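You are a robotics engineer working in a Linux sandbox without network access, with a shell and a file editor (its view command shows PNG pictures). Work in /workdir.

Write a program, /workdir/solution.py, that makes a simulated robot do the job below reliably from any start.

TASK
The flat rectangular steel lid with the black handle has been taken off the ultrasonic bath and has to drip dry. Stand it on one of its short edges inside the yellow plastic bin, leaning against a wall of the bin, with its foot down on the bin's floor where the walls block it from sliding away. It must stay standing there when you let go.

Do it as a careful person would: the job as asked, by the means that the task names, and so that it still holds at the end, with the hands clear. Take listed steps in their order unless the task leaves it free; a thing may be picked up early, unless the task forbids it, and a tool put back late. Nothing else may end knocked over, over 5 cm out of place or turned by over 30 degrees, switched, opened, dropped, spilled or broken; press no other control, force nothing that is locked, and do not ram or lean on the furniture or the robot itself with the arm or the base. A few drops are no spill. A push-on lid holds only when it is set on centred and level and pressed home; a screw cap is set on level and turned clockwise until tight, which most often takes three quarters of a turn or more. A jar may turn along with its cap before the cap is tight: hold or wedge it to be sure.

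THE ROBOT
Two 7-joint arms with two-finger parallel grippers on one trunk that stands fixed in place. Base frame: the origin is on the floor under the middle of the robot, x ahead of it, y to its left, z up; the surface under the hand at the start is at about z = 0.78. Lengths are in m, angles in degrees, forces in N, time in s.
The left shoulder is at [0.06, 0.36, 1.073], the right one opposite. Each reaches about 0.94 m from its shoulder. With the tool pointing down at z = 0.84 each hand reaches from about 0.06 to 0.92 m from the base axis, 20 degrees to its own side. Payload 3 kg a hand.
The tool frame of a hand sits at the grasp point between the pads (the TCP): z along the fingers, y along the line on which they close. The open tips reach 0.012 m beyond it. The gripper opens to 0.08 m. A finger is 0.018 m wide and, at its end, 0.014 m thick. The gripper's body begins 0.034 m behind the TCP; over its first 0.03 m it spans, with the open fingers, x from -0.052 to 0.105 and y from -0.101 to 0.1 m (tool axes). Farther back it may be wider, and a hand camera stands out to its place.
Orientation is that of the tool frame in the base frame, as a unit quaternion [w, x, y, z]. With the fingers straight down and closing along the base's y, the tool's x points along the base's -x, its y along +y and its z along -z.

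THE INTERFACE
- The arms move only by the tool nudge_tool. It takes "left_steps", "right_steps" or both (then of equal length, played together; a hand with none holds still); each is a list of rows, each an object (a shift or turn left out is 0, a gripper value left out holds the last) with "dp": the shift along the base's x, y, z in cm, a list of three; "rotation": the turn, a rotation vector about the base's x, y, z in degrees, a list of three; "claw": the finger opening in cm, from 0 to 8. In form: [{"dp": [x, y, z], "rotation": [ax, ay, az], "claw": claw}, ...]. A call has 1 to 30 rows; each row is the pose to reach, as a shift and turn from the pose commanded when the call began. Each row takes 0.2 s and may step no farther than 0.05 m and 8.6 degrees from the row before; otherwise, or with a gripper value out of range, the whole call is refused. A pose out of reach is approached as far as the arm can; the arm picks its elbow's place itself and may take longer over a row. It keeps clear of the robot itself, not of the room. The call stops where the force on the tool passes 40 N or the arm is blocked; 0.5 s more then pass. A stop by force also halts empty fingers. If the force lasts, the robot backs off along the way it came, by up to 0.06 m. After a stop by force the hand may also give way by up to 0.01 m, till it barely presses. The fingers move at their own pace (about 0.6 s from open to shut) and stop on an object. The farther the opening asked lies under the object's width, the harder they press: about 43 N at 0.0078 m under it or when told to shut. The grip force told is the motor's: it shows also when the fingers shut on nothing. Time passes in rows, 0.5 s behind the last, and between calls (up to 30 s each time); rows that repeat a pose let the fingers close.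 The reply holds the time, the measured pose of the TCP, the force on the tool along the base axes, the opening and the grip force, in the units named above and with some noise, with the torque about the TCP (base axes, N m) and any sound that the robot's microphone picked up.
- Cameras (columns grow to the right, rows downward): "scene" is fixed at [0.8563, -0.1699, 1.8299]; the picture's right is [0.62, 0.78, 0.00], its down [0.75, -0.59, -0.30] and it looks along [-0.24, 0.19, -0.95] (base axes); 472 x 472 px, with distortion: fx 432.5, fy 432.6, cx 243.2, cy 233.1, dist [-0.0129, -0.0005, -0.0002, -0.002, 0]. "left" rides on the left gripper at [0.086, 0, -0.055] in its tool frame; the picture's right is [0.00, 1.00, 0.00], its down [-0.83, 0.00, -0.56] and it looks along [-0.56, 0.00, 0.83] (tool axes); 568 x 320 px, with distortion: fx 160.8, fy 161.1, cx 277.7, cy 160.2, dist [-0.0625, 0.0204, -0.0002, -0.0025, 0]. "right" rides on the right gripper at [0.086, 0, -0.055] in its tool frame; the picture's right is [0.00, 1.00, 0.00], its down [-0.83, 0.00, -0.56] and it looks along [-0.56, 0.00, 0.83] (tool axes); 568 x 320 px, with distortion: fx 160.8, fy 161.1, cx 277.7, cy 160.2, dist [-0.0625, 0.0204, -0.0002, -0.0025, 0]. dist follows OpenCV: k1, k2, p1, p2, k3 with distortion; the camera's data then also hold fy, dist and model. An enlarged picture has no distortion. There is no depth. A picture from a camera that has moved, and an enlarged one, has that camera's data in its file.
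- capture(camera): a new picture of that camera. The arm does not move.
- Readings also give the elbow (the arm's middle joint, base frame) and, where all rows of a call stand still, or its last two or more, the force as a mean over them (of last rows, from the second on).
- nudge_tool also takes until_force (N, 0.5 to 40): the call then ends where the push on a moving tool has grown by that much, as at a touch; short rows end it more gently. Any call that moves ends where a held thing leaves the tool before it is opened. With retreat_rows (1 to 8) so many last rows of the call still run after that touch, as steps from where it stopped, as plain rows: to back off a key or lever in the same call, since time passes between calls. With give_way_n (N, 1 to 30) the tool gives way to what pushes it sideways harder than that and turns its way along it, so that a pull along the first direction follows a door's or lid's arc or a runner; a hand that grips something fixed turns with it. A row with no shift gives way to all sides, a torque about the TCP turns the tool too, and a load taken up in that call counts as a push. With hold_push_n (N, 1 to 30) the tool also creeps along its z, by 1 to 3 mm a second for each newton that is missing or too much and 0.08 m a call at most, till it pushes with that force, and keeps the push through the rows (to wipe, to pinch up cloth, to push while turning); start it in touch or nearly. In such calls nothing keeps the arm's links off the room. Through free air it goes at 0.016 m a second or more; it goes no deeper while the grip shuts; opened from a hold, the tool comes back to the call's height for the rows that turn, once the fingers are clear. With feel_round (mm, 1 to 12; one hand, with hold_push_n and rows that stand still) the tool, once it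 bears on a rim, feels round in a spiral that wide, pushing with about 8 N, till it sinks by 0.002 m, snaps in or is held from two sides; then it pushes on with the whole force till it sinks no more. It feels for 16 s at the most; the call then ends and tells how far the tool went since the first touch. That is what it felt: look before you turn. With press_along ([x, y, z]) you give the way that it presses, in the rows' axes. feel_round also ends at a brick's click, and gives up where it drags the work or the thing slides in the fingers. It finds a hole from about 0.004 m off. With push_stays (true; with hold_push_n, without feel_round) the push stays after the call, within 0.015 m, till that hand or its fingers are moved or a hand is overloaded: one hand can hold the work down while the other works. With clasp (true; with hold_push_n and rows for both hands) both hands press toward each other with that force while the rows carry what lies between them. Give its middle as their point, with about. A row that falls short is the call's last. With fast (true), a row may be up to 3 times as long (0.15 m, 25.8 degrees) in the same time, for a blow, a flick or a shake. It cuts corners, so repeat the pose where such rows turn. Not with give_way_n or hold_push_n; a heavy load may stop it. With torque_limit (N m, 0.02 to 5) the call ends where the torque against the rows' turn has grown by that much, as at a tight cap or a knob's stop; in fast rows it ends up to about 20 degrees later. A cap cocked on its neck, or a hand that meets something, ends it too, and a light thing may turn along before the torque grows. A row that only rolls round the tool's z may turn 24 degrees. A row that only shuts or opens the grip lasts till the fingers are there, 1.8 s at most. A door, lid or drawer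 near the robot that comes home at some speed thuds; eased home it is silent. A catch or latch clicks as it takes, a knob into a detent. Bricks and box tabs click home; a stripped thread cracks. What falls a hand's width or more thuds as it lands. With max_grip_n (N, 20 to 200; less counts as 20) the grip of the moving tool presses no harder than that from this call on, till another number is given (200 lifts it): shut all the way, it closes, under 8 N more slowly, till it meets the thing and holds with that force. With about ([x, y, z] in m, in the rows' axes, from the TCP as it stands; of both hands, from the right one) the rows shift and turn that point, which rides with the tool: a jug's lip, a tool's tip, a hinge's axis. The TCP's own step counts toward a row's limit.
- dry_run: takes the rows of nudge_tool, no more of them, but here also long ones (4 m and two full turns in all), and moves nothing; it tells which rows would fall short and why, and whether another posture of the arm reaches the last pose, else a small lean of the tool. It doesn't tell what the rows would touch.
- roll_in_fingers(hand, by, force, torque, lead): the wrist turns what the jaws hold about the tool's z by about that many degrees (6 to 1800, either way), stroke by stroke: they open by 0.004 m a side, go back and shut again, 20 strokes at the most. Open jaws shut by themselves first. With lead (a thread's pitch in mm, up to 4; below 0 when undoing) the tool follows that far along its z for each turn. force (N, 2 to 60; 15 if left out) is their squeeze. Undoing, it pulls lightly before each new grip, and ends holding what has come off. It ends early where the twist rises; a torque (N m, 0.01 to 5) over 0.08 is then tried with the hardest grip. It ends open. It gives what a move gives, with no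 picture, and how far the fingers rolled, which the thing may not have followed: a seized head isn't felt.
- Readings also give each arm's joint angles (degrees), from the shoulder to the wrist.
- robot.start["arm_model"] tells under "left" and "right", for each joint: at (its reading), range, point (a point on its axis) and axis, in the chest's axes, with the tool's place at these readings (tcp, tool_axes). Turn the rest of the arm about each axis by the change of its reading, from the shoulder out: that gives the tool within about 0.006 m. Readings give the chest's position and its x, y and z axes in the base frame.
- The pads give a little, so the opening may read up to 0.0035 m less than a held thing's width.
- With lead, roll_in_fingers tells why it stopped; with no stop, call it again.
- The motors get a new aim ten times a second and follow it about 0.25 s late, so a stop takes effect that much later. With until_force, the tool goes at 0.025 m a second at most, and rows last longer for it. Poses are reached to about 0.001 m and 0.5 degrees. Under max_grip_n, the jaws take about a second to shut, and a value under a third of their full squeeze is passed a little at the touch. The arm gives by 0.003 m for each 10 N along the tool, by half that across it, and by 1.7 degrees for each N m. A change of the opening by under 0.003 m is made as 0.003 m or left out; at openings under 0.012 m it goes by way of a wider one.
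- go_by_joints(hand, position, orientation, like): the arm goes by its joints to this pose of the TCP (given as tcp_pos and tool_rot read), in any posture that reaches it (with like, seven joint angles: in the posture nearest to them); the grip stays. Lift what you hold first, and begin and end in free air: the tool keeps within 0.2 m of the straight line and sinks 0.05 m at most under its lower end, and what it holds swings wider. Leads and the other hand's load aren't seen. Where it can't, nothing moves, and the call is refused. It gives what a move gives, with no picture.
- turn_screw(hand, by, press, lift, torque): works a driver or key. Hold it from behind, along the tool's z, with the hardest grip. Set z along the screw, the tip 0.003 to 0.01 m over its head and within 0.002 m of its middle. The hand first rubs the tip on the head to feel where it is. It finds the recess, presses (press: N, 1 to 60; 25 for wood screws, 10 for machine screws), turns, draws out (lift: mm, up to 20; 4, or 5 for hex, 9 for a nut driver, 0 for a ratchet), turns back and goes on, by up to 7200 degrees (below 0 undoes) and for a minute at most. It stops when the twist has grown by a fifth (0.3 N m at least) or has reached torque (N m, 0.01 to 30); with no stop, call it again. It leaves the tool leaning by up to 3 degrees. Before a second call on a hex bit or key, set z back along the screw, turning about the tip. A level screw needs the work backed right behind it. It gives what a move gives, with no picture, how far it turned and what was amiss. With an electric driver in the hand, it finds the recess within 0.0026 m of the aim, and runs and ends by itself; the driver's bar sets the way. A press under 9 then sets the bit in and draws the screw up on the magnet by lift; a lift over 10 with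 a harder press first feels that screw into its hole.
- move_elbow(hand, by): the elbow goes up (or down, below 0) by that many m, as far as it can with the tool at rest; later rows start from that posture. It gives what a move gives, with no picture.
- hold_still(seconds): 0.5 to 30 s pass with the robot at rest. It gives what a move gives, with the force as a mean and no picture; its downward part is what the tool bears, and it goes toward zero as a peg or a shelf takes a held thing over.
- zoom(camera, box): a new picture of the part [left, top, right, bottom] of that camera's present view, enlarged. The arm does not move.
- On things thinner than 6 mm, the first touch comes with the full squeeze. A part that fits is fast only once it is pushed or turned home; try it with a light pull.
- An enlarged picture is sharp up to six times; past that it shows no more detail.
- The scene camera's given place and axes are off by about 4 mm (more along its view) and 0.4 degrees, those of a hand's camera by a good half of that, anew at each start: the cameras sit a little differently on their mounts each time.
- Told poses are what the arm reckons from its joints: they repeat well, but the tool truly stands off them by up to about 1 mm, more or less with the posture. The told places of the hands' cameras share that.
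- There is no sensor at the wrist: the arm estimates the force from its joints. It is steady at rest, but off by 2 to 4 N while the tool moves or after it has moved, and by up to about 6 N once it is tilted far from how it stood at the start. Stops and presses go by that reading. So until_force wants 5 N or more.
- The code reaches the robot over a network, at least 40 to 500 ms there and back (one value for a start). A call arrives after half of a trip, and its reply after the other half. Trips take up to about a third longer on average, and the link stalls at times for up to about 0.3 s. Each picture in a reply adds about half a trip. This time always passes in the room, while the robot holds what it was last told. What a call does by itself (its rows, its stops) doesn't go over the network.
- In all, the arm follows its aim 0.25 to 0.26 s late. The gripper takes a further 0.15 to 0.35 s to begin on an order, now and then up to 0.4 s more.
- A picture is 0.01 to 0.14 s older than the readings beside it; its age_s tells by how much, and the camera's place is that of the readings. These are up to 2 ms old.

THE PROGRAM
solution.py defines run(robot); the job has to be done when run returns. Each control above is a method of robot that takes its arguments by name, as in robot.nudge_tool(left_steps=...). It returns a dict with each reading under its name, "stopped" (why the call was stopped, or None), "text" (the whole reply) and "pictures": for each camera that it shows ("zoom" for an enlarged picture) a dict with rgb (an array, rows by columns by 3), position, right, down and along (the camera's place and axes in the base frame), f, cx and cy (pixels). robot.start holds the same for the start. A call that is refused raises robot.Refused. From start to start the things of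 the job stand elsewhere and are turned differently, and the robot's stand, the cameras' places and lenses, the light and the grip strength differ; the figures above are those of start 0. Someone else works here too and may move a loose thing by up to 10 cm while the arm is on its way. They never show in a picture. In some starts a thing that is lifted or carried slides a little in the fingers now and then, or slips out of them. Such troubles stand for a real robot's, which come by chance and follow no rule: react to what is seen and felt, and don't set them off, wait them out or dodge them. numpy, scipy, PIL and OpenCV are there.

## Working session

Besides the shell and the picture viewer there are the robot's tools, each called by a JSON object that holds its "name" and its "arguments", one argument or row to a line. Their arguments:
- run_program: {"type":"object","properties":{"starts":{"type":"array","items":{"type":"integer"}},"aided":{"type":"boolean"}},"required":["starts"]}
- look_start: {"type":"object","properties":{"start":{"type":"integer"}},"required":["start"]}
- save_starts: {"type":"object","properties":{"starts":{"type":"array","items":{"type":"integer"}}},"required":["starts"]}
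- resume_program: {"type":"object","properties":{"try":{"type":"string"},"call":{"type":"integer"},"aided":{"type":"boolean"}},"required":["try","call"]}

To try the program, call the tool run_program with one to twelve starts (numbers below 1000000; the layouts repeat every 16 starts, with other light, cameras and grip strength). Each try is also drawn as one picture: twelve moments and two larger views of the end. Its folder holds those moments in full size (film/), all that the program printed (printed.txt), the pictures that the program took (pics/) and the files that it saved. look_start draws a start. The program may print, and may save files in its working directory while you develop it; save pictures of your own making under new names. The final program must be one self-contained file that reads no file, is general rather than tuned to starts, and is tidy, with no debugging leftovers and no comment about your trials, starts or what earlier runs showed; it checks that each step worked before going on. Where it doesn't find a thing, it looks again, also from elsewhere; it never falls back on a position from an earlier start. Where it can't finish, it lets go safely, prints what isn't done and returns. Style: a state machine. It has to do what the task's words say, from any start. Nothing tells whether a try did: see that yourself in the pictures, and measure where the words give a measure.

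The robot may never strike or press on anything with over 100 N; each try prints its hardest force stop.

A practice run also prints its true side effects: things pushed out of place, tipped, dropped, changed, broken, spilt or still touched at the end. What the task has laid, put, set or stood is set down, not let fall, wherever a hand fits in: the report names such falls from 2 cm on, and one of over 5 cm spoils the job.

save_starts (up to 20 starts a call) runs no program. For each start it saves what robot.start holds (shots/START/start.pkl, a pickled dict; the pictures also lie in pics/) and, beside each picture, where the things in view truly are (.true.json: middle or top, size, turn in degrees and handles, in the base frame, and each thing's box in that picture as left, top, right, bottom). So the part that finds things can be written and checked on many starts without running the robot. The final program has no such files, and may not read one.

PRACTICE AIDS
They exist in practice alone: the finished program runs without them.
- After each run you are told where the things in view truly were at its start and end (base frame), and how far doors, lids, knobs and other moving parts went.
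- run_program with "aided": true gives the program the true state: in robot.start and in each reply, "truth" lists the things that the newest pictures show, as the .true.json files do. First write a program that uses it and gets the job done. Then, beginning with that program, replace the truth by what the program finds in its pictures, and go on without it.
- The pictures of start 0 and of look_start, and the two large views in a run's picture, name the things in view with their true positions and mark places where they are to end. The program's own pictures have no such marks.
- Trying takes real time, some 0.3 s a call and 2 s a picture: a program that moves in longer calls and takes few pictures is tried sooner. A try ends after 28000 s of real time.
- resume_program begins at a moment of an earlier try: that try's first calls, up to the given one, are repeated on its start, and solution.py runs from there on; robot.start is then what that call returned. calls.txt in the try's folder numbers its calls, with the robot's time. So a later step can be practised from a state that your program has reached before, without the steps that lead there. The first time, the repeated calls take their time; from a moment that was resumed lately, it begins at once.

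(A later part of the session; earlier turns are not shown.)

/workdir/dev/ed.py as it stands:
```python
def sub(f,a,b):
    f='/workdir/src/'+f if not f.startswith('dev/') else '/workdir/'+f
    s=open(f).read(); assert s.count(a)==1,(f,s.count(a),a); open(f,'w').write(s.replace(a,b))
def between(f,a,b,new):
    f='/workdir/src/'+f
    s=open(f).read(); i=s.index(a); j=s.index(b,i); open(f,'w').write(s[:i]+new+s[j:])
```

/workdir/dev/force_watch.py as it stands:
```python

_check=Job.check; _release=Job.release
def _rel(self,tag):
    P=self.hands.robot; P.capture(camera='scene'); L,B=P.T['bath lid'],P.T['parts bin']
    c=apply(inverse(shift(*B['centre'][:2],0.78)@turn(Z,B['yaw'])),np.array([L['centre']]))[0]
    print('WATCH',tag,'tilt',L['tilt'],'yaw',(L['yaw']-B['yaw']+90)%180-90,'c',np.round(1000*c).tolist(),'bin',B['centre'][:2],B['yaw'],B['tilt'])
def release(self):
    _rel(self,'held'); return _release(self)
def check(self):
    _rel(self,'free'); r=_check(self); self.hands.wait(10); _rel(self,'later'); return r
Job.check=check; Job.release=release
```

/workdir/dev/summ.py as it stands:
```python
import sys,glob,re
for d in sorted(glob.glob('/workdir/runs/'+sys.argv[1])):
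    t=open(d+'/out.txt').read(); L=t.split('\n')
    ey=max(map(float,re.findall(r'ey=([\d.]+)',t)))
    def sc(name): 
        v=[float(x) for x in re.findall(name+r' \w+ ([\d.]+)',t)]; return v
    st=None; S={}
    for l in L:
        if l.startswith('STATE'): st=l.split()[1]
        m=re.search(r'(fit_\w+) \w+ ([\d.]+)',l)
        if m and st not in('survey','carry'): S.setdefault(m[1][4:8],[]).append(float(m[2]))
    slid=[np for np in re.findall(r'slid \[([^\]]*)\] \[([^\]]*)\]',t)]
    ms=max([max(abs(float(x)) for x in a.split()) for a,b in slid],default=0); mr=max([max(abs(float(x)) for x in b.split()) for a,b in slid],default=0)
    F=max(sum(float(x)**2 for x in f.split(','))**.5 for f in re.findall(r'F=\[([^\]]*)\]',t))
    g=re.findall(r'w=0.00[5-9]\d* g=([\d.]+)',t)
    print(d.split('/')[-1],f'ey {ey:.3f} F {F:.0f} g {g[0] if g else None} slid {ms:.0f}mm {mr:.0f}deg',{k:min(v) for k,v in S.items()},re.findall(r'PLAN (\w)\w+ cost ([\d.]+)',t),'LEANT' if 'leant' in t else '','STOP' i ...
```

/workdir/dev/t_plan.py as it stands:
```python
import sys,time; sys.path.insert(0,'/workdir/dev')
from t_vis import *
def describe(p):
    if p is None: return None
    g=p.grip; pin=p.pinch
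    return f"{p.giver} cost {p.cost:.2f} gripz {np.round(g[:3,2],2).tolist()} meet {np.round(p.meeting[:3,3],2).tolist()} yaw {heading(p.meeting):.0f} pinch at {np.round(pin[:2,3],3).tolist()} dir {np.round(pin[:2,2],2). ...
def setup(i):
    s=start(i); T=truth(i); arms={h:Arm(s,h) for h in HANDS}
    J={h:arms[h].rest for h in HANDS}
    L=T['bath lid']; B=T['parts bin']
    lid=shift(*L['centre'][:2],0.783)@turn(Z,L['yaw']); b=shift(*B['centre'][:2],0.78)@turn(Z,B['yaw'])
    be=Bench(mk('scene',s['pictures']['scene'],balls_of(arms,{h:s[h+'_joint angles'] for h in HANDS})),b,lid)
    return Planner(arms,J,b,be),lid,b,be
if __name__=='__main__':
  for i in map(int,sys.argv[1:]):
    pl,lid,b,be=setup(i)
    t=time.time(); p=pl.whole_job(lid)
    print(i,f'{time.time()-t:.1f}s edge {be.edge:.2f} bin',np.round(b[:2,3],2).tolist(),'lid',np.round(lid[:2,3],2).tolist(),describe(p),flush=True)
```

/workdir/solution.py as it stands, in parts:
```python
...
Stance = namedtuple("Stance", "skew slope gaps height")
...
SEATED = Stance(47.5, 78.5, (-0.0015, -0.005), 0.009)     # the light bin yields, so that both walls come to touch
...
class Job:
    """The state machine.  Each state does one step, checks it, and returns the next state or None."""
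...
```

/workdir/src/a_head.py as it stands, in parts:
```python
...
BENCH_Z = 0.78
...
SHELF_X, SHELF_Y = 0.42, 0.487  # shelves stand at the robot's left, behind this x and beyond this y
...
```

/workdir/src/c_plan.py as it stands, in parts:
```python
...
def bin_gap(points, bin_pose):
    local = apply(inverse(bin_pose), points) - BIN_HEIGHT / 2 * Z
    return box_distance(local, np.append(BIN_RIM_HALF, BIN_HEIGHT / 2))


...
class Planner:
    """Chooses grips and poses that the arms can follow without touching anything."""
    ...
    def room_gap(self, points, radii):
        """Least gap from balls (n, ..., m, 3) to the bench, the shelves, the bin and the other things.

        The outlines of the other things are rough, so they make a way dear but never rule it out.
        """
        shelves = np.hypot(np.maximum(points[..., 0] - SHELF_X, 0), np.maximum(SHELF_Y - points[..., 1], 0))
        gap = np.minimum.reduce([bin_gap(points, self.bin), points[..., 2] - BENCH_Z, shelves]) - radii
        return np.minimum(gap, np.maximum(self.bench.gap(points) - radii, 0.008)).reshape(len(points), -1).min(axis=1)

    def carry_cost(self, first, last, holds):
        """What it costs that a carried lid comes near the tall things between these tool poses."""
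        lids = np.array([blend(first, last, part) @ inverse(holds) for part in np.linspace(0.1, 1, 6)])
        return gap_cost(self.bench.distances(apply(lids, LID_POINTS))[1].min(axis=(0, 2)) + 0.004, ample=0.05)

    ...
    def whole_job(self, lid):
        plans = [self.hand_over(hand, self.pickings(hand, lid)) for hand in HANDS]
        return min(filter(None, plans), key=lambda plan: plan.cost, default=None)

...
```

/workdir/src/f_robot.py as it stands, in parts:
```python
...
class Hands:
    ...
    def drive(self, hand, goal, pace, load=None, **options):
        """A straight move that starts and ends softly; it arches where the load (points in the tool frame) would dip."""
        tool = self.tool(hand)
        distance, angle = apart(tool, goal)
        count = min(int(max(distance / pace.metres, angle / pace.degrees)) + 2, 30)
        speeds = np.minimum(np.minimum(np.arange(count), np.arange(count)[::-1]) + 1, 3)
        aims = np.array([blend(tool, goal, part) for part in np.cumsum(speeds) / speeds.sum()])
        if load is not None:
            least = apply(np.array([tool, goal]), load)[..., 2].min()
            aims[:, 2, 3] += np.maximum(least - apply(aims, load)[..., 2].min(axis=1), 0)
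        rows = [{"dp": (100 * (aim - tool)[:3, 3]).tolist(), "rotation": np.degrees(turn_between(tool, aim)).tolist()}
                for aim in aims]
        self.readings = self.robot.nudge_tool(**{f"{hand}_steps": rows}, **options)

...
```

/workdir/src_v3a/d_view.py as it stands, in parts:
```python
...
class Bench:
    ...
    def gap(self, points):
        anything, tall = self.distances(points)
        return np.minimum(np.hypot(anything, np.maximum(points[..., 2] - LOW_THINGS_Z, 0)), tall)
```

```bash
cd /workdir && cat > dev/t_shelf.py <<'E'
import sys; sys.path.insert(0,'/workdir/dev')
import t_plan, t_vis
from t_plan import *
G=Planner.room_gap.__globals__
for i in map(int,sys.argv[2:]):
    pl,lid,b,be=setup(i)
    for y in map(float,sys.argv[1].split(',')):
        G['SHELF_Y']=y
        print(i,y,describe(pl.whole_job(lid)),flush=True)
E
export OMP_NUM_THREADS=1; (python dev/t_shelf.py 0.487,0.495 0 1 2 3 4 5 6 7 > /tmp/a.txt &  python dev/t_shelf.py 0.487,0.495 8 9 10 11 12 13 14 15 > /tmp/b.txt; wait); cat /tmp/a.txt /tmp/b.txt
```

```text
0 0.487 left cost 2.68 gripz [-0.21, 0.0, -0.98] meet [0.77, 0.15, 0.99] yaw -100 pinch at [0.112, 0.0] dir [-1.0, 0.0]
0 0.495 left cost 2.03 gripz [-0.21, 0.0, -0.98] meet [0.77, 0.15, 0.99] yaw -100 pinch at [0.112, 0.0] dir [-1.0, 0.0]
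1 0.487 left cost 3.67 gripz [0.0, 0.17, -0.98] meet [0.71, 0.04, 0.99] yaw -140 pinch at [0.112, 0.0] dir [-0.91, 0.41]
1 0.495 left cost 3.06 gripz [0.0, 0.17, -0.98] meet [0.71, 0.04, 0.99] yaw -140 pinch at [0.112, 0.0] dir [-0.91, 0.41]
2 0.487 left cost 5.70 gripz [-0.41, 0.0, -0.91] meet [0.7, 0.15, 0.99] yaw -160 pinch at [0.112, 0.065] dir [-0.5, -0.87]
2 0.495 left cost 5.03 gripz [-0.41, 0.0, -0.91] meet [0.7, 0.15, 0.99] yaw -160 pinch at [0.112, 0.065] dir [-0.5, -0.87]
3 0.487 left cost 7.99 gripz [-0.21, 0.33, -0.92] meet [0.7, 0.26, 0.99] yaw -40 pinch at [0.112, -0.065] dir [-0.71, 0.71]
3 0.495 left cost 4.89 gripz [-0.21, 0.0, -0.98] meet [0.7, 0.26, 0.99] yaw -40 pinch at [0.112, -0.065] dir [-0.71, 0.71]
4 0.487 left cost 3.12 gripz [-0.21, 0.0, -0.98] meet [0.7, 0.15, 0.99] yaw -140 pinch at [0.112, 0.0] dir [-0.91, 0.41]
4 0.495 left cost 2.56 gripz [-0.21, 0.0, -0.98] meet [0.7, 0.15, 0.99] yaw -140 pinch at [0.112, 0.0] dir [-0.91, 0.41]
5 0.487 left cost 4.98 gripz [-0.0, 0.0, -1.0] meet [0.7, 0.21, 0.99] yaw -120 pinch at [0.112, -0.065] dir [-0.71, 0.71]
5 0.495 left cost 4.18 gripz [-0.0, 0.0, -1.0] meet [0.76, 0.26, 0.99] yaw -60 pinch at [0.112, -0.065] dir [-0.87, 0.5]
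6 0.487 left cost 5.87 gripz [-0.0, -0.17, -0.98] meet [0.66, 0.26, 0.99] yaw -140 pinch at [0.112, 0.0] dir [-0.91, 0.41]
6 0.495 left cost 4.38 gripz [-0.0, -0.17, -0.98] meet [0.66, 0.26, 0.99] yaw -140 pinch at [0.112, 0.0] dir [-0.91, 0.41]
7 0.487 left cost 3.73 gripz [-0.41, 0.0, -0.91] meet [0.72, 0.15, 0.99] yaw -80 pinch at [0.112, 0.0] dir [-0.98, 0.21]
7 0.495 left cost 3.26 gripz [-0.41, 0.16, -0.9] meet [0.78, 0.15, 0.99] yaw -100 pinch at [0.112, 0.0] dir [-0.98, 0.21]
8 0.487 left cost 4.55 gripz [-0.21, 0.0, -0.98] meet [0.71, 0.15, 0.99] yaw -140 pinch at [0.112, 0.065] dir [-0.5, -0.87]
8 0.495 left cost 3.85 gripz [-0.21, 0.0, -0.98] meet [0.71, 0.15, 0.99] yaw -120 pinch at [0.112, 0.0] dir [-0.98, -0.21]
9 0.487 left cost 2.22 gripz [-0.0, 0.0, -1.0] meet [0.65, 0.1, 0.99] yaw -140 pinch at [0.112, 0.0] dir [-0.91, -0.41]
9 0.495 left cost 2.06 gripz [-0.0, 0.0, -1.0] meet [0.71, 0.15, 0.99] yaw -80 pinch at [0.112, 0.0] dir [-1.0, 0.0]
10 0.487 left cost 4.37 gripz [0.56, 0.0, -0.83] meet [0.76, 0.15, 0.99] yaw -80 pinch at [0.112, 0.0] dir [-0.98, 0.21]
10 0.495 left cost 3.60 gripz [0.56, 0.0, -0.83] meet [0.76, 0.15, 0.99] yaw -80 pinch at [0.112, 0.0] dir [-0.98, 0.21]
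11 0.487 left cost 5.67 gripz [-0.21, 0.17, -0.96] meet [0.76, 0.21, 0.99] yaw -40 pinch at [0.112, -0.065] dir [-0.5, 0.87]
11 0.495 left cost 4.55 gripz [0.0, 0.0, -1.0] meet [0.76, 0.21, 0.99] yaw -40 pinch at [0.112, -0.065] dir [-0.5, 0.87]
12 0.487 left cost 5.77 gripz [-0.21, -0.17, -0.96] meet [0.71, 0.26, 0.99] yaw -140 pinch at [0.112, 0.0] dir [-0.91, 0.41]
12 0.495 left cost 4.76 gripz [-0.0, 0.0, -1.0] meet [0.71, 0.26, 0.99] yaw -140 pinch at [0.112, 0.0] dir [-0.91, 0.41]
13 0.487 left cost 4.09 gripz [-0.0, 0.17, -0.98] meet [0.81, 0.15, 0.99] yaw -100 pinch at [0.112, 0.0] dir [-0.91, 0.41]
13 0.495 left cost 3.49 gripz [-0.0, 0.17, -0.98] meet [0.81, 0.15, 0.99] yaw -100 pinch at [0.112, 0.0] dir [-0.91, 0.41]
14 0.487 left cost 3.24 gripz [-0.41, 0.0, -0.91] meet [0.71, 0.15, 0.99] yaw -120 pinch at [0.112, 0.0] dir [-0.91, -0.41]
14 0.495 left cost 2.54 gripz [-0.21, 0.0, -0.98] meet [0.71, 0.15, 0.99] yaw -120 pinch at [0.112, 0.0] dir [-0.91, -0.41]
15 0.487 left cost 5.34 gripz [-0.41, 0.0, -0.91] meet [0.76, 0.21, 0.99] yaw -160 pinch at [0.112, 0.065] dir [-0.26, -0.97]
15 0.495 left cost 4.70 gripz [-0.41, 0.0, -0.91] meet [0.76, 0.21, 0.99] yaw -160 pinch at [0.112, 0.065] dir [-0.26, -0.97]
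```

```bash
cd /workdir && python - <<'E'
import sys; sys.path.insert(0,'dev')
from ed import *
between('c_plan.py','        The outlines of the other things are rough','    def carry_cost','''        The outlines of the other things are rough, so they make a way dear but never rule it out.  The gap to
        the shelves counts double, for the left elbow has to work close beside them.
        """
        shelves = np.hypot(np.maximum(points[..., 0] - SHELF_X, 0), np.maximum(SHELF_Y - points[..., 1], 0))
        gaps = [np.minimum(bin_gap(points, self.bin), points[..., 2] - BENCH_Z) - radii, 2 * (shelves - radii),
                np.maximum(self.bench.gap(points) - radii, 0.008)]
        return np.minimum.reduce(gaps).reshape(len(points), -1).min(axis=1)

''')
sub('f_robot.py','''        """A straight move that starts and ends softly; it arches where the load (points in the tool frame) would dip."""
''','''        """A straight move that starts and ends softly.  It arches where the load (points in the tool frame) dips."""
''')
E
awk 'length>120' src/*.py
export OMP_NUM_THREADS=1; (python dev/t_shelf.py 0.487 0 1 2 3 4 5 6 7 > /tmp/a.txt &  python dev/t_shelf.py 0.487 8 9 10 11 12 13 14 15 > /tmp/b.txt; wait); cat /tmp/a.txt /tmp/b.txt
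```

```text
0 0.487 left cost 2.09 gripz [-0.21, 0.0, -0.98] meet [0.77, 0.15, 0.99] yaw -100 pinch at [0.112, 0.0] dir [-1.0, 0.0]
1 0.487 left cost 2.85 gripz [0.0, 0.17, -0.98] meet [0.71, 0.1, 0.99] yaw -140 pinch at [0.112, 0.0] dir [-0.91, 0.41]
2 0.487 left cost 5.24 gripz [-0.41, 0.0, -0.91] meet [0.7, 0.15, 0.99] yaw -160 pinch at [0.112, 0.065] dir [-0.5, -0.87]
3 0.487 left cost 5.98 gripz [0.0, 0.17, -0.98] meet [0.7, 0.26, 0.99] yaw -40 pinch at [0.112, -0.065] dir [-0.71, 0.71]
4 0.487 left cost 2.42 gripz [-0.21, 0.0, -0.98] meet [0.76, 0.21, 0.99] yaw -120 pinch at [0.112, 0.0] dir [-0.91, 0.41]
5 0.487 left cost 4.45 gripz [-0.0, 0.0, -1.0] meet [0.76, 0.26, 0.99] yaw -60 pinch at [0.112, -0.065] dir [-0.87, 0.5]
6 0.487 left cost 4.38 gripz [-0.0, -0.17, -0.98] meet [0.66, 0.26, 0.99] yaw -140 pinch at [0.112, 0.0] dir [-0.91, 0.41]
7 0.487 left cost 3.18 gripz [-0.41, 0.16, -0.9] meet [0.78, 0.15, 0.99] yaw -100 pinch at [0.112, 0.0] dir [-0.98, 0.21]
8 0.487 left cost 3.68 gripz [-0.21, 0.0, -0.98] meet [0.71, 0.15, 0.99] yaw -120 pinch at [0.112, 0.0] dir [-0.98, -0.21]
9 0.487 left cost 2.00 gripz [-0.0, 0.0, -1.0] meet [0.71, 0.15, 0.99] yaw -120 pinch at [0.112, 0.0] dir [-0.98, -0.21]
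10 0.487 left cost 3.73 gripz [0.56, 0.0, -0.83] meet [0.76, 0.15, 0.99] yaw -80 pinch at [0.112, 0.0] dir [-0.98, 0.21]
11 0.487 left cost 5.04 gripz [-0.21, 0.17, -0.96] meet [0.76, 0.21, 0.99] yaw -60 pinch at [0.112, -0.065] dir [-0.71, 0.71]
12 0.487 left cost 4.50 gripz [-0.21, -0.17, -0.96] meet [0.71, 0.26, 0.99] yaw -140 pinch at [0.112, 0.0] dir [-0.91, 0.41]
13 0.487 left cost 3.24 gripz [-0.0, 0.17, -0.98] meet [0.75, 0.15, 0.99] yaw -120 pinch at [0.112, 0.0] dir [-0.91, 0.41]
14 0.487 left cost 2.37 gripz [-0.21, 0.0, -0.98] meet [0.71, 0.15, 0.99] yaw -120 pinch at [0.112, 0.0] dir [-0.91, -0.41]
15 0.487 left cost 4.75 gripz [-0.41, 0.0, -0.91] meet [0.76, 0.21, 0.99] yaw -160 pinch at [0.112, 0.065] dir [-0.26, -0.97]
```

```bash
cd /workdir && cat > dev/force_slide.py <<'E'

_lower=Job.lower; _SEATED=SEATED
def lower(self):
    globals()['SEATED']=Stance(25,70,(0.005,0.02),0.009) if self.releases==0 else _SEATED
    try: return _lower(self)
    finally: globals()['SEATED']=_SEATED
Job.lower=lower
E
cat src/*.py dev/force_watch.py dev/force_slide.py dev/harness.py > solution.py; python -c "import ast;ast.parse(open('solution.py').read())"
```

```text
(no output)
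```

{"name": "run_program", "arguments": {
  "starts": [86,89,92,94],
  "aided": true
}}

```text
start 86: the program ran to its end; ended at 273 s after 161 calls; force stops 0; side effects: none; picture: runs/029_start86/film.png
truly, at the start (base frame, m): bath lid middle [0.707, 0.297, 0.796], turned -3.0 degrees; parts bin middle [0.732, 0.05, 0.842], turned 107.0 degrees; valve spring middle [0.672, -0.227, 0.805], turned -90.0 degrees; engine valve middle [0.73, -0.227, 0.835], turned -90.0 degrees; valve spring middle [0.672, -0.269, 0.805], turned -50.0 degrees; engine valve middle [0.73, -0.269, 0.835], turned -90.0 degrees; valve spring middle [0.672, -0.311, 0.805], turned -10.0 degrees; engine valve middle [0.73, -0.311, 0.835], turned -90.0 degrees; valve spring middle [0.672, -0.353, 0.805], turned 30.0 degrees; engine valve middle [0.73, -0.353, 0.835], turned -90.0 degrees; long steel tray middle [0.7, -0.327, 0.791], turned -90.0 degrees
truly, at the end (base frame, m): bath lid middle [0.778, 0.063, 0.915], turned -121.0 degrees; parts bin middle [0.738, 0.055, 0.842], turned 105.0 degrees; valve spring middle [0.672, -0.269, 0.805], turned -50.0 degrees; valve spring middle [0.672, -0.311, 0.805], turned -10.0 degrees; valve spring middle [0.672, -0.227, 0.805], turned -90.0 degrees; valve spring middle [0.672, -0.353, 0.805], turned 30.0 degrees; engine valve middle [0.73, -0.269, 0.835], turned -90.0 degrees; engine valve middle [0.73, -0.311, 0.835], turned -90.0 degrees; engine valve middle [0.73, -0.227, 0.835], turned -90.0 degrees; engine valve middle [0.73, -0.353, 0.835], turned -90.0 degrees; long steel tray middle [0.7, -0.327, 0.791], turned -90.0 degrees
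truly, parts that move: tester probe slides from 0 (shut) to 110 (open) mm: 0 at the start, 0 to 0 on the way, 0 at the end; air valve lever turns from 0 (shut) to 90 (open) degrees: 0 at the start, 0 to 0 on the way, 0 at the end; rinse water lever turns from 0 (shut) to 80 (open) degrees: 0 at the start, 0 to 0 on the way, 0 at the end; measure button slides from 0 (shut) to 4 (open) mm: -0 at the start, -0 to -0 on the way, -0 at the end; blow-off hood turns from 0 (shut) to 105 (open) degrees: -0 at the start, -0 to -0 on the way, -0 at the end; air pressure selector turns from -45 (shut) to 45 (open) degrees: 45 at the start, 45 to 45 on the way, 45 at the end
Setback in grasp: the lid is no longer where it lay | Done: the lid leans in the bin, 12 degrees from upright.

start 89: the program ran to its end; ended at 266 s after 204 calls; force stops 0; side effects: none; picture: runs/029_start89/film.png
truly, at the start (base frame, m): bath lid middle [0.677, 0.088, 0.796], turned -4.0 degrees; parts bin middle [0.755, -0.162, 0.842], turned 170.0 degrees; valve spring middle [0.672, -0.349, 0.805], turned -90.0 degrees; valve spring middle [0.672, -0.391, 0.805], turned -50.0 degrees; engine valve middle [0.73, -0.349, 0.835], turned -90.0 degrees; valve spring middle [0.672, -0.433, 0.805], turned -10.0 degrees; engine valve middle [0.73, -0.391, 0.835], turned -90.0 degrees; engine valve middle [0.73, -0.433, 0.835], turned -90.0 degrees; valve spring middle [0.672, -0.475, 0.805], turned 30.0 degrees
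truly, at the end (base frame, m): bath lid middle [0.76, -0.112, 0.916], turned 37.0 degrees; parts bin middle [0.753, -0.156, 0.842], turned 170.0 degrees; valve spring middle [0.672, -0.349, 0.805], turned -90.0 degrees; valve spring middle [0.672, -0.391, 0.805], turned -50.0 degrees; valve spring middle [0.672, -0.433, 0.805], turned -10.0 degrees; engine valve middle [0.73, -0.349, 0.835], turned -90.0 degrees; engine valve middle [0.73, -0.391, 0.835], turned -90.0 degrees; valve spring middle [0.672, -0.475, 0.805], turned 30.0 degrees; engine valve middle [0.73, -0.433, 0.835], turned -90.0 degrees
truly, parts that move: air pressure selector turns from -45 (shut) to 45 (open) degrees: 45 at the start, 45 to 45 on the way, 45 at the end; air valve lever turns from 0 (shut) to 90 (open) degrees: 0 at the start, 0 to 0 on the way, 0 at the end; tester probe slides from 0 (shut) to 110 (open) mm: 0 at the start, 0 to 0 on the way, 0 at the end; measure button slides from 0 (shut) to 4 (open) mm: -0 at the start, -0 to -0 on the way, -0 at the end; blow-off hood turns from 0 (shut) to 105 (open) degrees: -0 at the start, -0 to -0 on the way, -0 at the end; blow-off start button slides from 0 (shut) to 4 (open) mm: -0 at the start, -0 to -0 on the way, -0 at the end; blow-off stop button slides from 0 (shut) to 4 (open) mm: -0 at the start, -0 to -0 on the way, -0 at the end
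Setback in lift: the left hand did not arrive: stopped in row 5 (left hand): the held thin | Setback in lift: the right hand did not arrive: stopped in row 5 (right hand): the held th | Done: the lid leans in the bin, 10 degrees from upright.

start 92: the program ran to its end; ended at 226 s after 154 calls; force stops 0; side effects: none; picture: runs/029_start92/film.png
truly, at the start (base frame, m): bath lid middle [0.739, 0.288, 0.796], turned 3.0 degrees; parts bin middle [0.759, 0.036, 0.842], turned 128.0 degrees
truly, at the end (base frame, m): bath lid middle [0.723, 0.006, 0.915], turned 81.0 degrees; parts bin middle [0.756, 0.025, 0.842], turned 125.0 degrees; valve spring middle [0.722, -0.306, 0.805], turned -90.0 degrees; valve spring middle [0.722, -0.348, 0.805], turned -50.0 degrees; valve spring middle [0.722, -0.39, 0.805], turned -10.0 degrees; valve spring middle [0.722, -0.432, 0.805], turned 30.0 degrees
truly, parts that move: tester probe slides from 0 (shut) to 110 (open) mm: 0 at the start, 0 to 0 on the way, 0 at the end; rinse water lever turns from 0 (shut) to 80 (open) degrees: 0 at the start, 0 to 0 on the way, 0 at the end; air valve lever turns from 0 (shut) to 90 (open) degrees: 0 at the start, 0 to 0 on the way, 0 at the end; measure button slides from 0 (shut) to 4 (open) mm: -0 at the start, -0 to -0 on the way, -0 at the end; air pressure selector turns from -45 (shut) to 45 (open) degrees: 45 at the start, 45 to 45 on the way, 45 at the end; blow-off hood turns from 0 (shut) to 105 (open) degrees: -0 at the start, -0 to -0 on the way, -0 at the end; blow-off stop button slides from 0 (shut) to 4 (open) mm: -0 at the start, -0 to -0 on the way, -0 at the end
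Done: the lid leans in the bin, 13 degrees from upright.

start 94: the program ran to its end; ended at 145 s after 98 calls; force stops 0; side effects: none; picture: runs/029_start94/film.png
truly, at the start (base frame, m): bath lid middle [0.724, 0.26, 0.796], turned -125.0 degrees; parts bin middle [0.812, -0.071, 0.842], turned 143.0 degrees
truly, at the end (base frame, m): bath lid middle [0.797, -0.053, 0.882], turned 142.0 degrees; parts bin middle [0.811, -0.071, 0.842], turned 142.0 degrees; valve spring middle [0.722, -0.309, 0.805], turned -90.0 degrees; valve spring middle [0.722, -0.351, 0.805], turned -50.0 degrees; valve spring middle [0.722, -0.393, 0.805], turned -10.0 degrees
truly, parts that move: tester probe slides from 0 (shut) to 110 (open) mm: 0 at the start, 0 to 0 on the way, 0 at the end; air valve lever turns from 0 (shut) to 90 (open) degrees: 0 at the start, 0 to 0 on the way, 0 at the end; air pressure selector turns from -45 (shut) to 45 (open) degrees: 45 at the start, 45 to 45 on the way, 45 at the end; measure button slides from 0 (shut) to 4 (open) mm: -0 at the start, -0 to -0 on the way, -0 at the end; blow-off hood turns from 0 (shut) to 105 (open) degrees: -0 at the start, -0 to -0 on the way, -0 at the end
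Setback in grasp: the lid is no longer where it lay | Done: the lid leans in the bin, 48 degrees from upright.
```

```bash
cd /workdir && python dev/summ.py '029_*'; for s in 86 89 92 94; do echo == $s; grep -E "WATCH|STATE (choose|release|finish)|PLAN|Setback|thud|Done" runs/029_start$s/out.txt | cut -c1-200; done; cat runs/029_start86/printed.txt | head
```

```text
029_start86 ey 0.356 F 5 g 29.1 slid 10mm 2deg {'lyin': 0.45, 'held': 0.75, 'bin': 0.67, 'lid': 0.48} [('l', '3.99'), ('l', '6.72'), ('l', '5.24')]   
029_start89 ey 0.351 F 7 g 25.2 slid 5mm 3deg {'lyin': 0.69, 'held': 0.7, 'bin': 0.74, 'lid': 0.35} [('l', '1.97'), ('l', '2.02'), ('r', '6.86'), ('r', '6.83')]   
029_start92 ey 0.359 F 5 g 21.2 slid 6mm 5deg {'lyin': 0.79, 'held': 0.78, 'bin': 0.66, 'lid': 0.43} [('l', '4.47'), ('r', '7.10')]   
029_start94 ey 0.362 F 4 g 29.4 slid 4mm 0deg {'lyin': 0.32, 'held': 0.81, 'bin': 0.7, 'lid': 0.35} [('l', '1.99'), ('l', '1.89')]   
== 86
STATE choose
  PLAN left cost 3.99 gripz [-0.0, -0.17, -0.98] meet [0.66, 0.26, 0.99] yaw -140 pinch [0.112, 0.0] dir [-0.91, 0.41] edge 0.576 cpu 6.6
Setback in grasp: the lid is no longer where it lay
STATE choose
  PLAN left cost 6.72 gripz [-0.21, 0.33, -0.92] meet [0.66, 0.26, 0.99] yaw -80 pinch [0.112, 0.0] dir [-0.98, 0.21] edge 0.576 cpu 6.8
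STATE release
WATCH held tilt 70 yaw -25.0 c [-2.0, -0.0, 132.0] bin [0.732, 0.05] 107.0 0
WATCH free tilt 41 yaw 0.0 c [-23.0, 3.0, 102.0] bin [0.732, 0.049] 107.0 0
WATCH later tilt 41 yaw 0.0 c [-23.0, 3.0, 102.0] bin [0.732, 0.049] 107.0 0
STATE choose
  PLAN left cost 5.24 gripz [-0.56, 0.0, -0.83] meet [0.66, 0.26, 0.99] yaw -80 pinch [0.112, 0.0] dir [-0.98, 0.21] edge 0.580 cpu 13.5
STATE release
WATCH held tilt 78 yaw -46.0 c [-3.0, -41.0, 135.0] bin [0.738, 0.055] 105.0 0
WATCH free tilt 78 yaw -46.0 c [-3.0, -41.0, 135.0] bin [0.738, 0.055] 105.0 0
WATCH later tilt 78 yaw -46.0 c [-3.0, -41.0, 135.0] bin [0.738, 0.055] 105.0 0
Done: the lid leans in the bin, 12 degrees from upright.
== 89
STATE choose
  PLAN left cost 1.97 gripz [-0.0, 0.0, -1.0] meet [0.72, 0.15, 0.99] yaw -120 pinch [0.112, 0.0] dir [-0.98, -0.21] edge 0.580 cpu 12.5
Setback in lift: the left hand did not arrive: stopped in row 5 (left hand): the held thing left the tool; the commanded pose is now the measured one
STATE choose
  PLAN left cost 2.02 gripz [-0.0, 0.0, -1.0] meet [0.72, 0.15, 0.99] yaw -120 pinch [0.112, 0.0] dir [-0.98, -0.21] edge 0.576 cpu 12.7
STATE release
WATCH held tilt 70 yaw 26.0 c [3.0, -2.0, 133.0] bin [0.755, -0.162] 170.0 0
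WATCH free tilt 41 yaw 0.0 c [23.0, 16.0, 102.0] bin [0.754, -0.163] 170.0 0
WATCH later tilt 41 yaw 0.0 c [23.0, 16.0, 102.0] bin [0.754, -0.163] 170.0 0
STATE choose
  PLAN right cost 6.86 gripz [-0.41, 0.0, -0.91] meet [0.66, 0.04, 0.99] yaw -160 pinch [0.112, -0.065] dir [-0.26, 0.97] edge 0.576 cpu 5.0
Setback in lift: the right hand did not arrive: stopped in row 5 (right hand): the held thing left the tool; the commanded pose is now the measured one
STATE choose
  PLAN right cost 6.83 gripz [-0.41, 0.0, -0.91] meet [0.66, 0.04, 0.99] yaw -160 pinch [0.112, -0.065] dir [-0.26, 0.97] edge 0.576 cpu 4.9
STATE release
WATCH held tilt 79 yaw 55.0 c [0.0, -42.0, 138.0] bin [0.753, -0.156] 170.0 0
WATCH free tilt 80 yaw 47.0 c [1.0, -45.0, 136.0] bin [0.753, -0.156] 170.0 0
WATCH later tilt 80 yaw 47.0 c [1.0, -45.0, 136.0] bin [0.753, -0.156] 170.0 0
Done: the lid leans in the bin, 10 degrees from upright.
== 92
STATE choose
  PLAN left cost 4.47 gripz [-0.21, -0.17, -0.96] meet [0.71, 0.26, 0.99] yaw -140 pinch [0.112, 0.0] dir [-0.91, 0.41] edge 0.628 cpu 6.1
STATE release
WATCH held tilt 70 yaw -25.0 c [-3.0, -4.0, 132.0] bin [0.759, 0.036] 128.0 0
WATCH free tilt 41 yaw 0.0 c [-23.0, 3.0, 102.0] bin [0.759, 0.035] 128.0 0
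WATCH later tilt 41 yaw 0.0 c [-23.0, 3.0, 102.0] bin [0.759, 0.035] 128.0 0
STATE choose
  PLAN right cost 7.10 gripz [0.41, -0.16, -0.9] meet [0.76, -0.12, 0.99] yaw 100 pinch [0.112, 0.0] dir [-0.98, -0.21] edge 0.624 cpu 11.9
STATE release
WATCH held tilt 78 yaw -42.0 c [2.0, 40.0, 136.0] bin [0.757, 0.025] 125.0 0
WATCH free tilt 77 yaw -44.0 c [3.0, 38.0, 135.0] bin [0.756, 0.025] 125.0 0
WATCH later tilt 77 yaw -44.0 c [3.0, 38.0, 135.0] bin [0.756, 0.025] 125.0 0
Done: the lid leans in the bin, 13 degrees from upright.
== 94
STATE choose
  PLAN left cost 1.99 gripz [-0.21, 0.0, -0.98] meet [0.71, 0.15, 0.99] yaw -120 pinch [0.112, 0.0] dir [-0.91, -0.41] edge 0.632 cpu 6.1
Setback in grasp: the lid is no longer where it lay
STATE choose
  PLAN left cost 1.89 gripz [0.0, 0.0, -1.0] meet [0.71, 0.15, 0.99] yaw -120 pinch [0.112, 0.0] dir [-0.91, -0.41] edge 0.632 cpu 10.9
STATE release
WATCH held tilt 70 yaw 25.0 c [3.0, -0.0, 132.0] bin [0.812, -0.071] 143.0 0
WATCH free tilt 41 yaw 0.0 c [22.0, -6.0, 102.0] bin [0.811, -0.071] 142.0 0
WATCH later tilt 41 yaw 0.0 c [22.0, -6.0, 102.0] bin [0.811, -0.071] 142.0 0
STATE choose
Done: the lid leans in the bin, 48 degrees from upright.
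Setback in grasp: the lid is no longer where it lay | Done: the lid leans in the bin, 12 degrees from upright.
```

View /workdir/runs/029_start86/film.png

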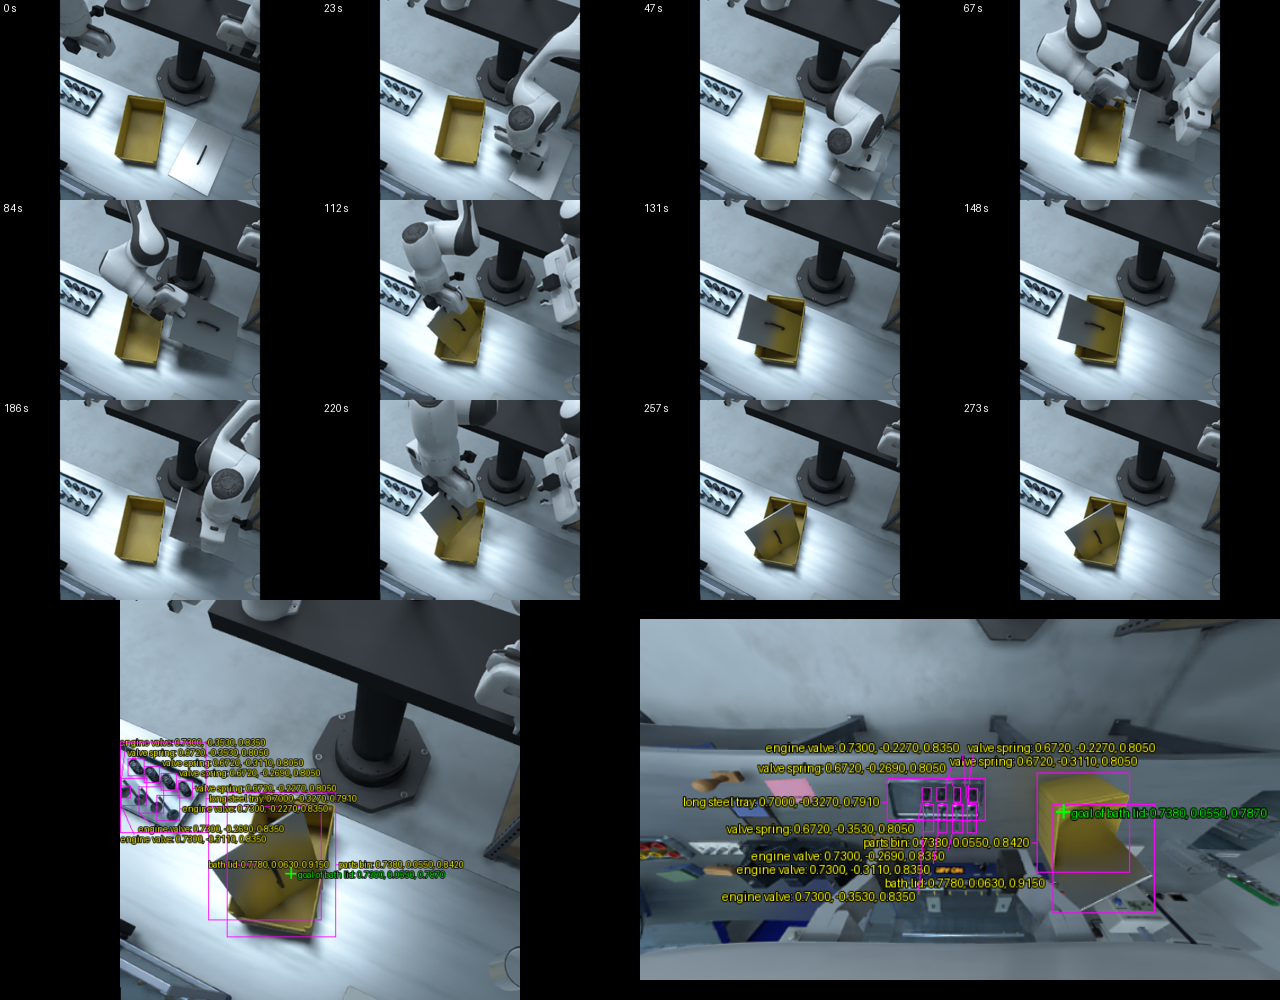

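```bash
cd /workdir && cat src/*.py dev/force_watch.py dev/harness.py > solution.py; python -c "import ast;ast.parse(open('solution.py').read())"
```

```text
(no output)
```

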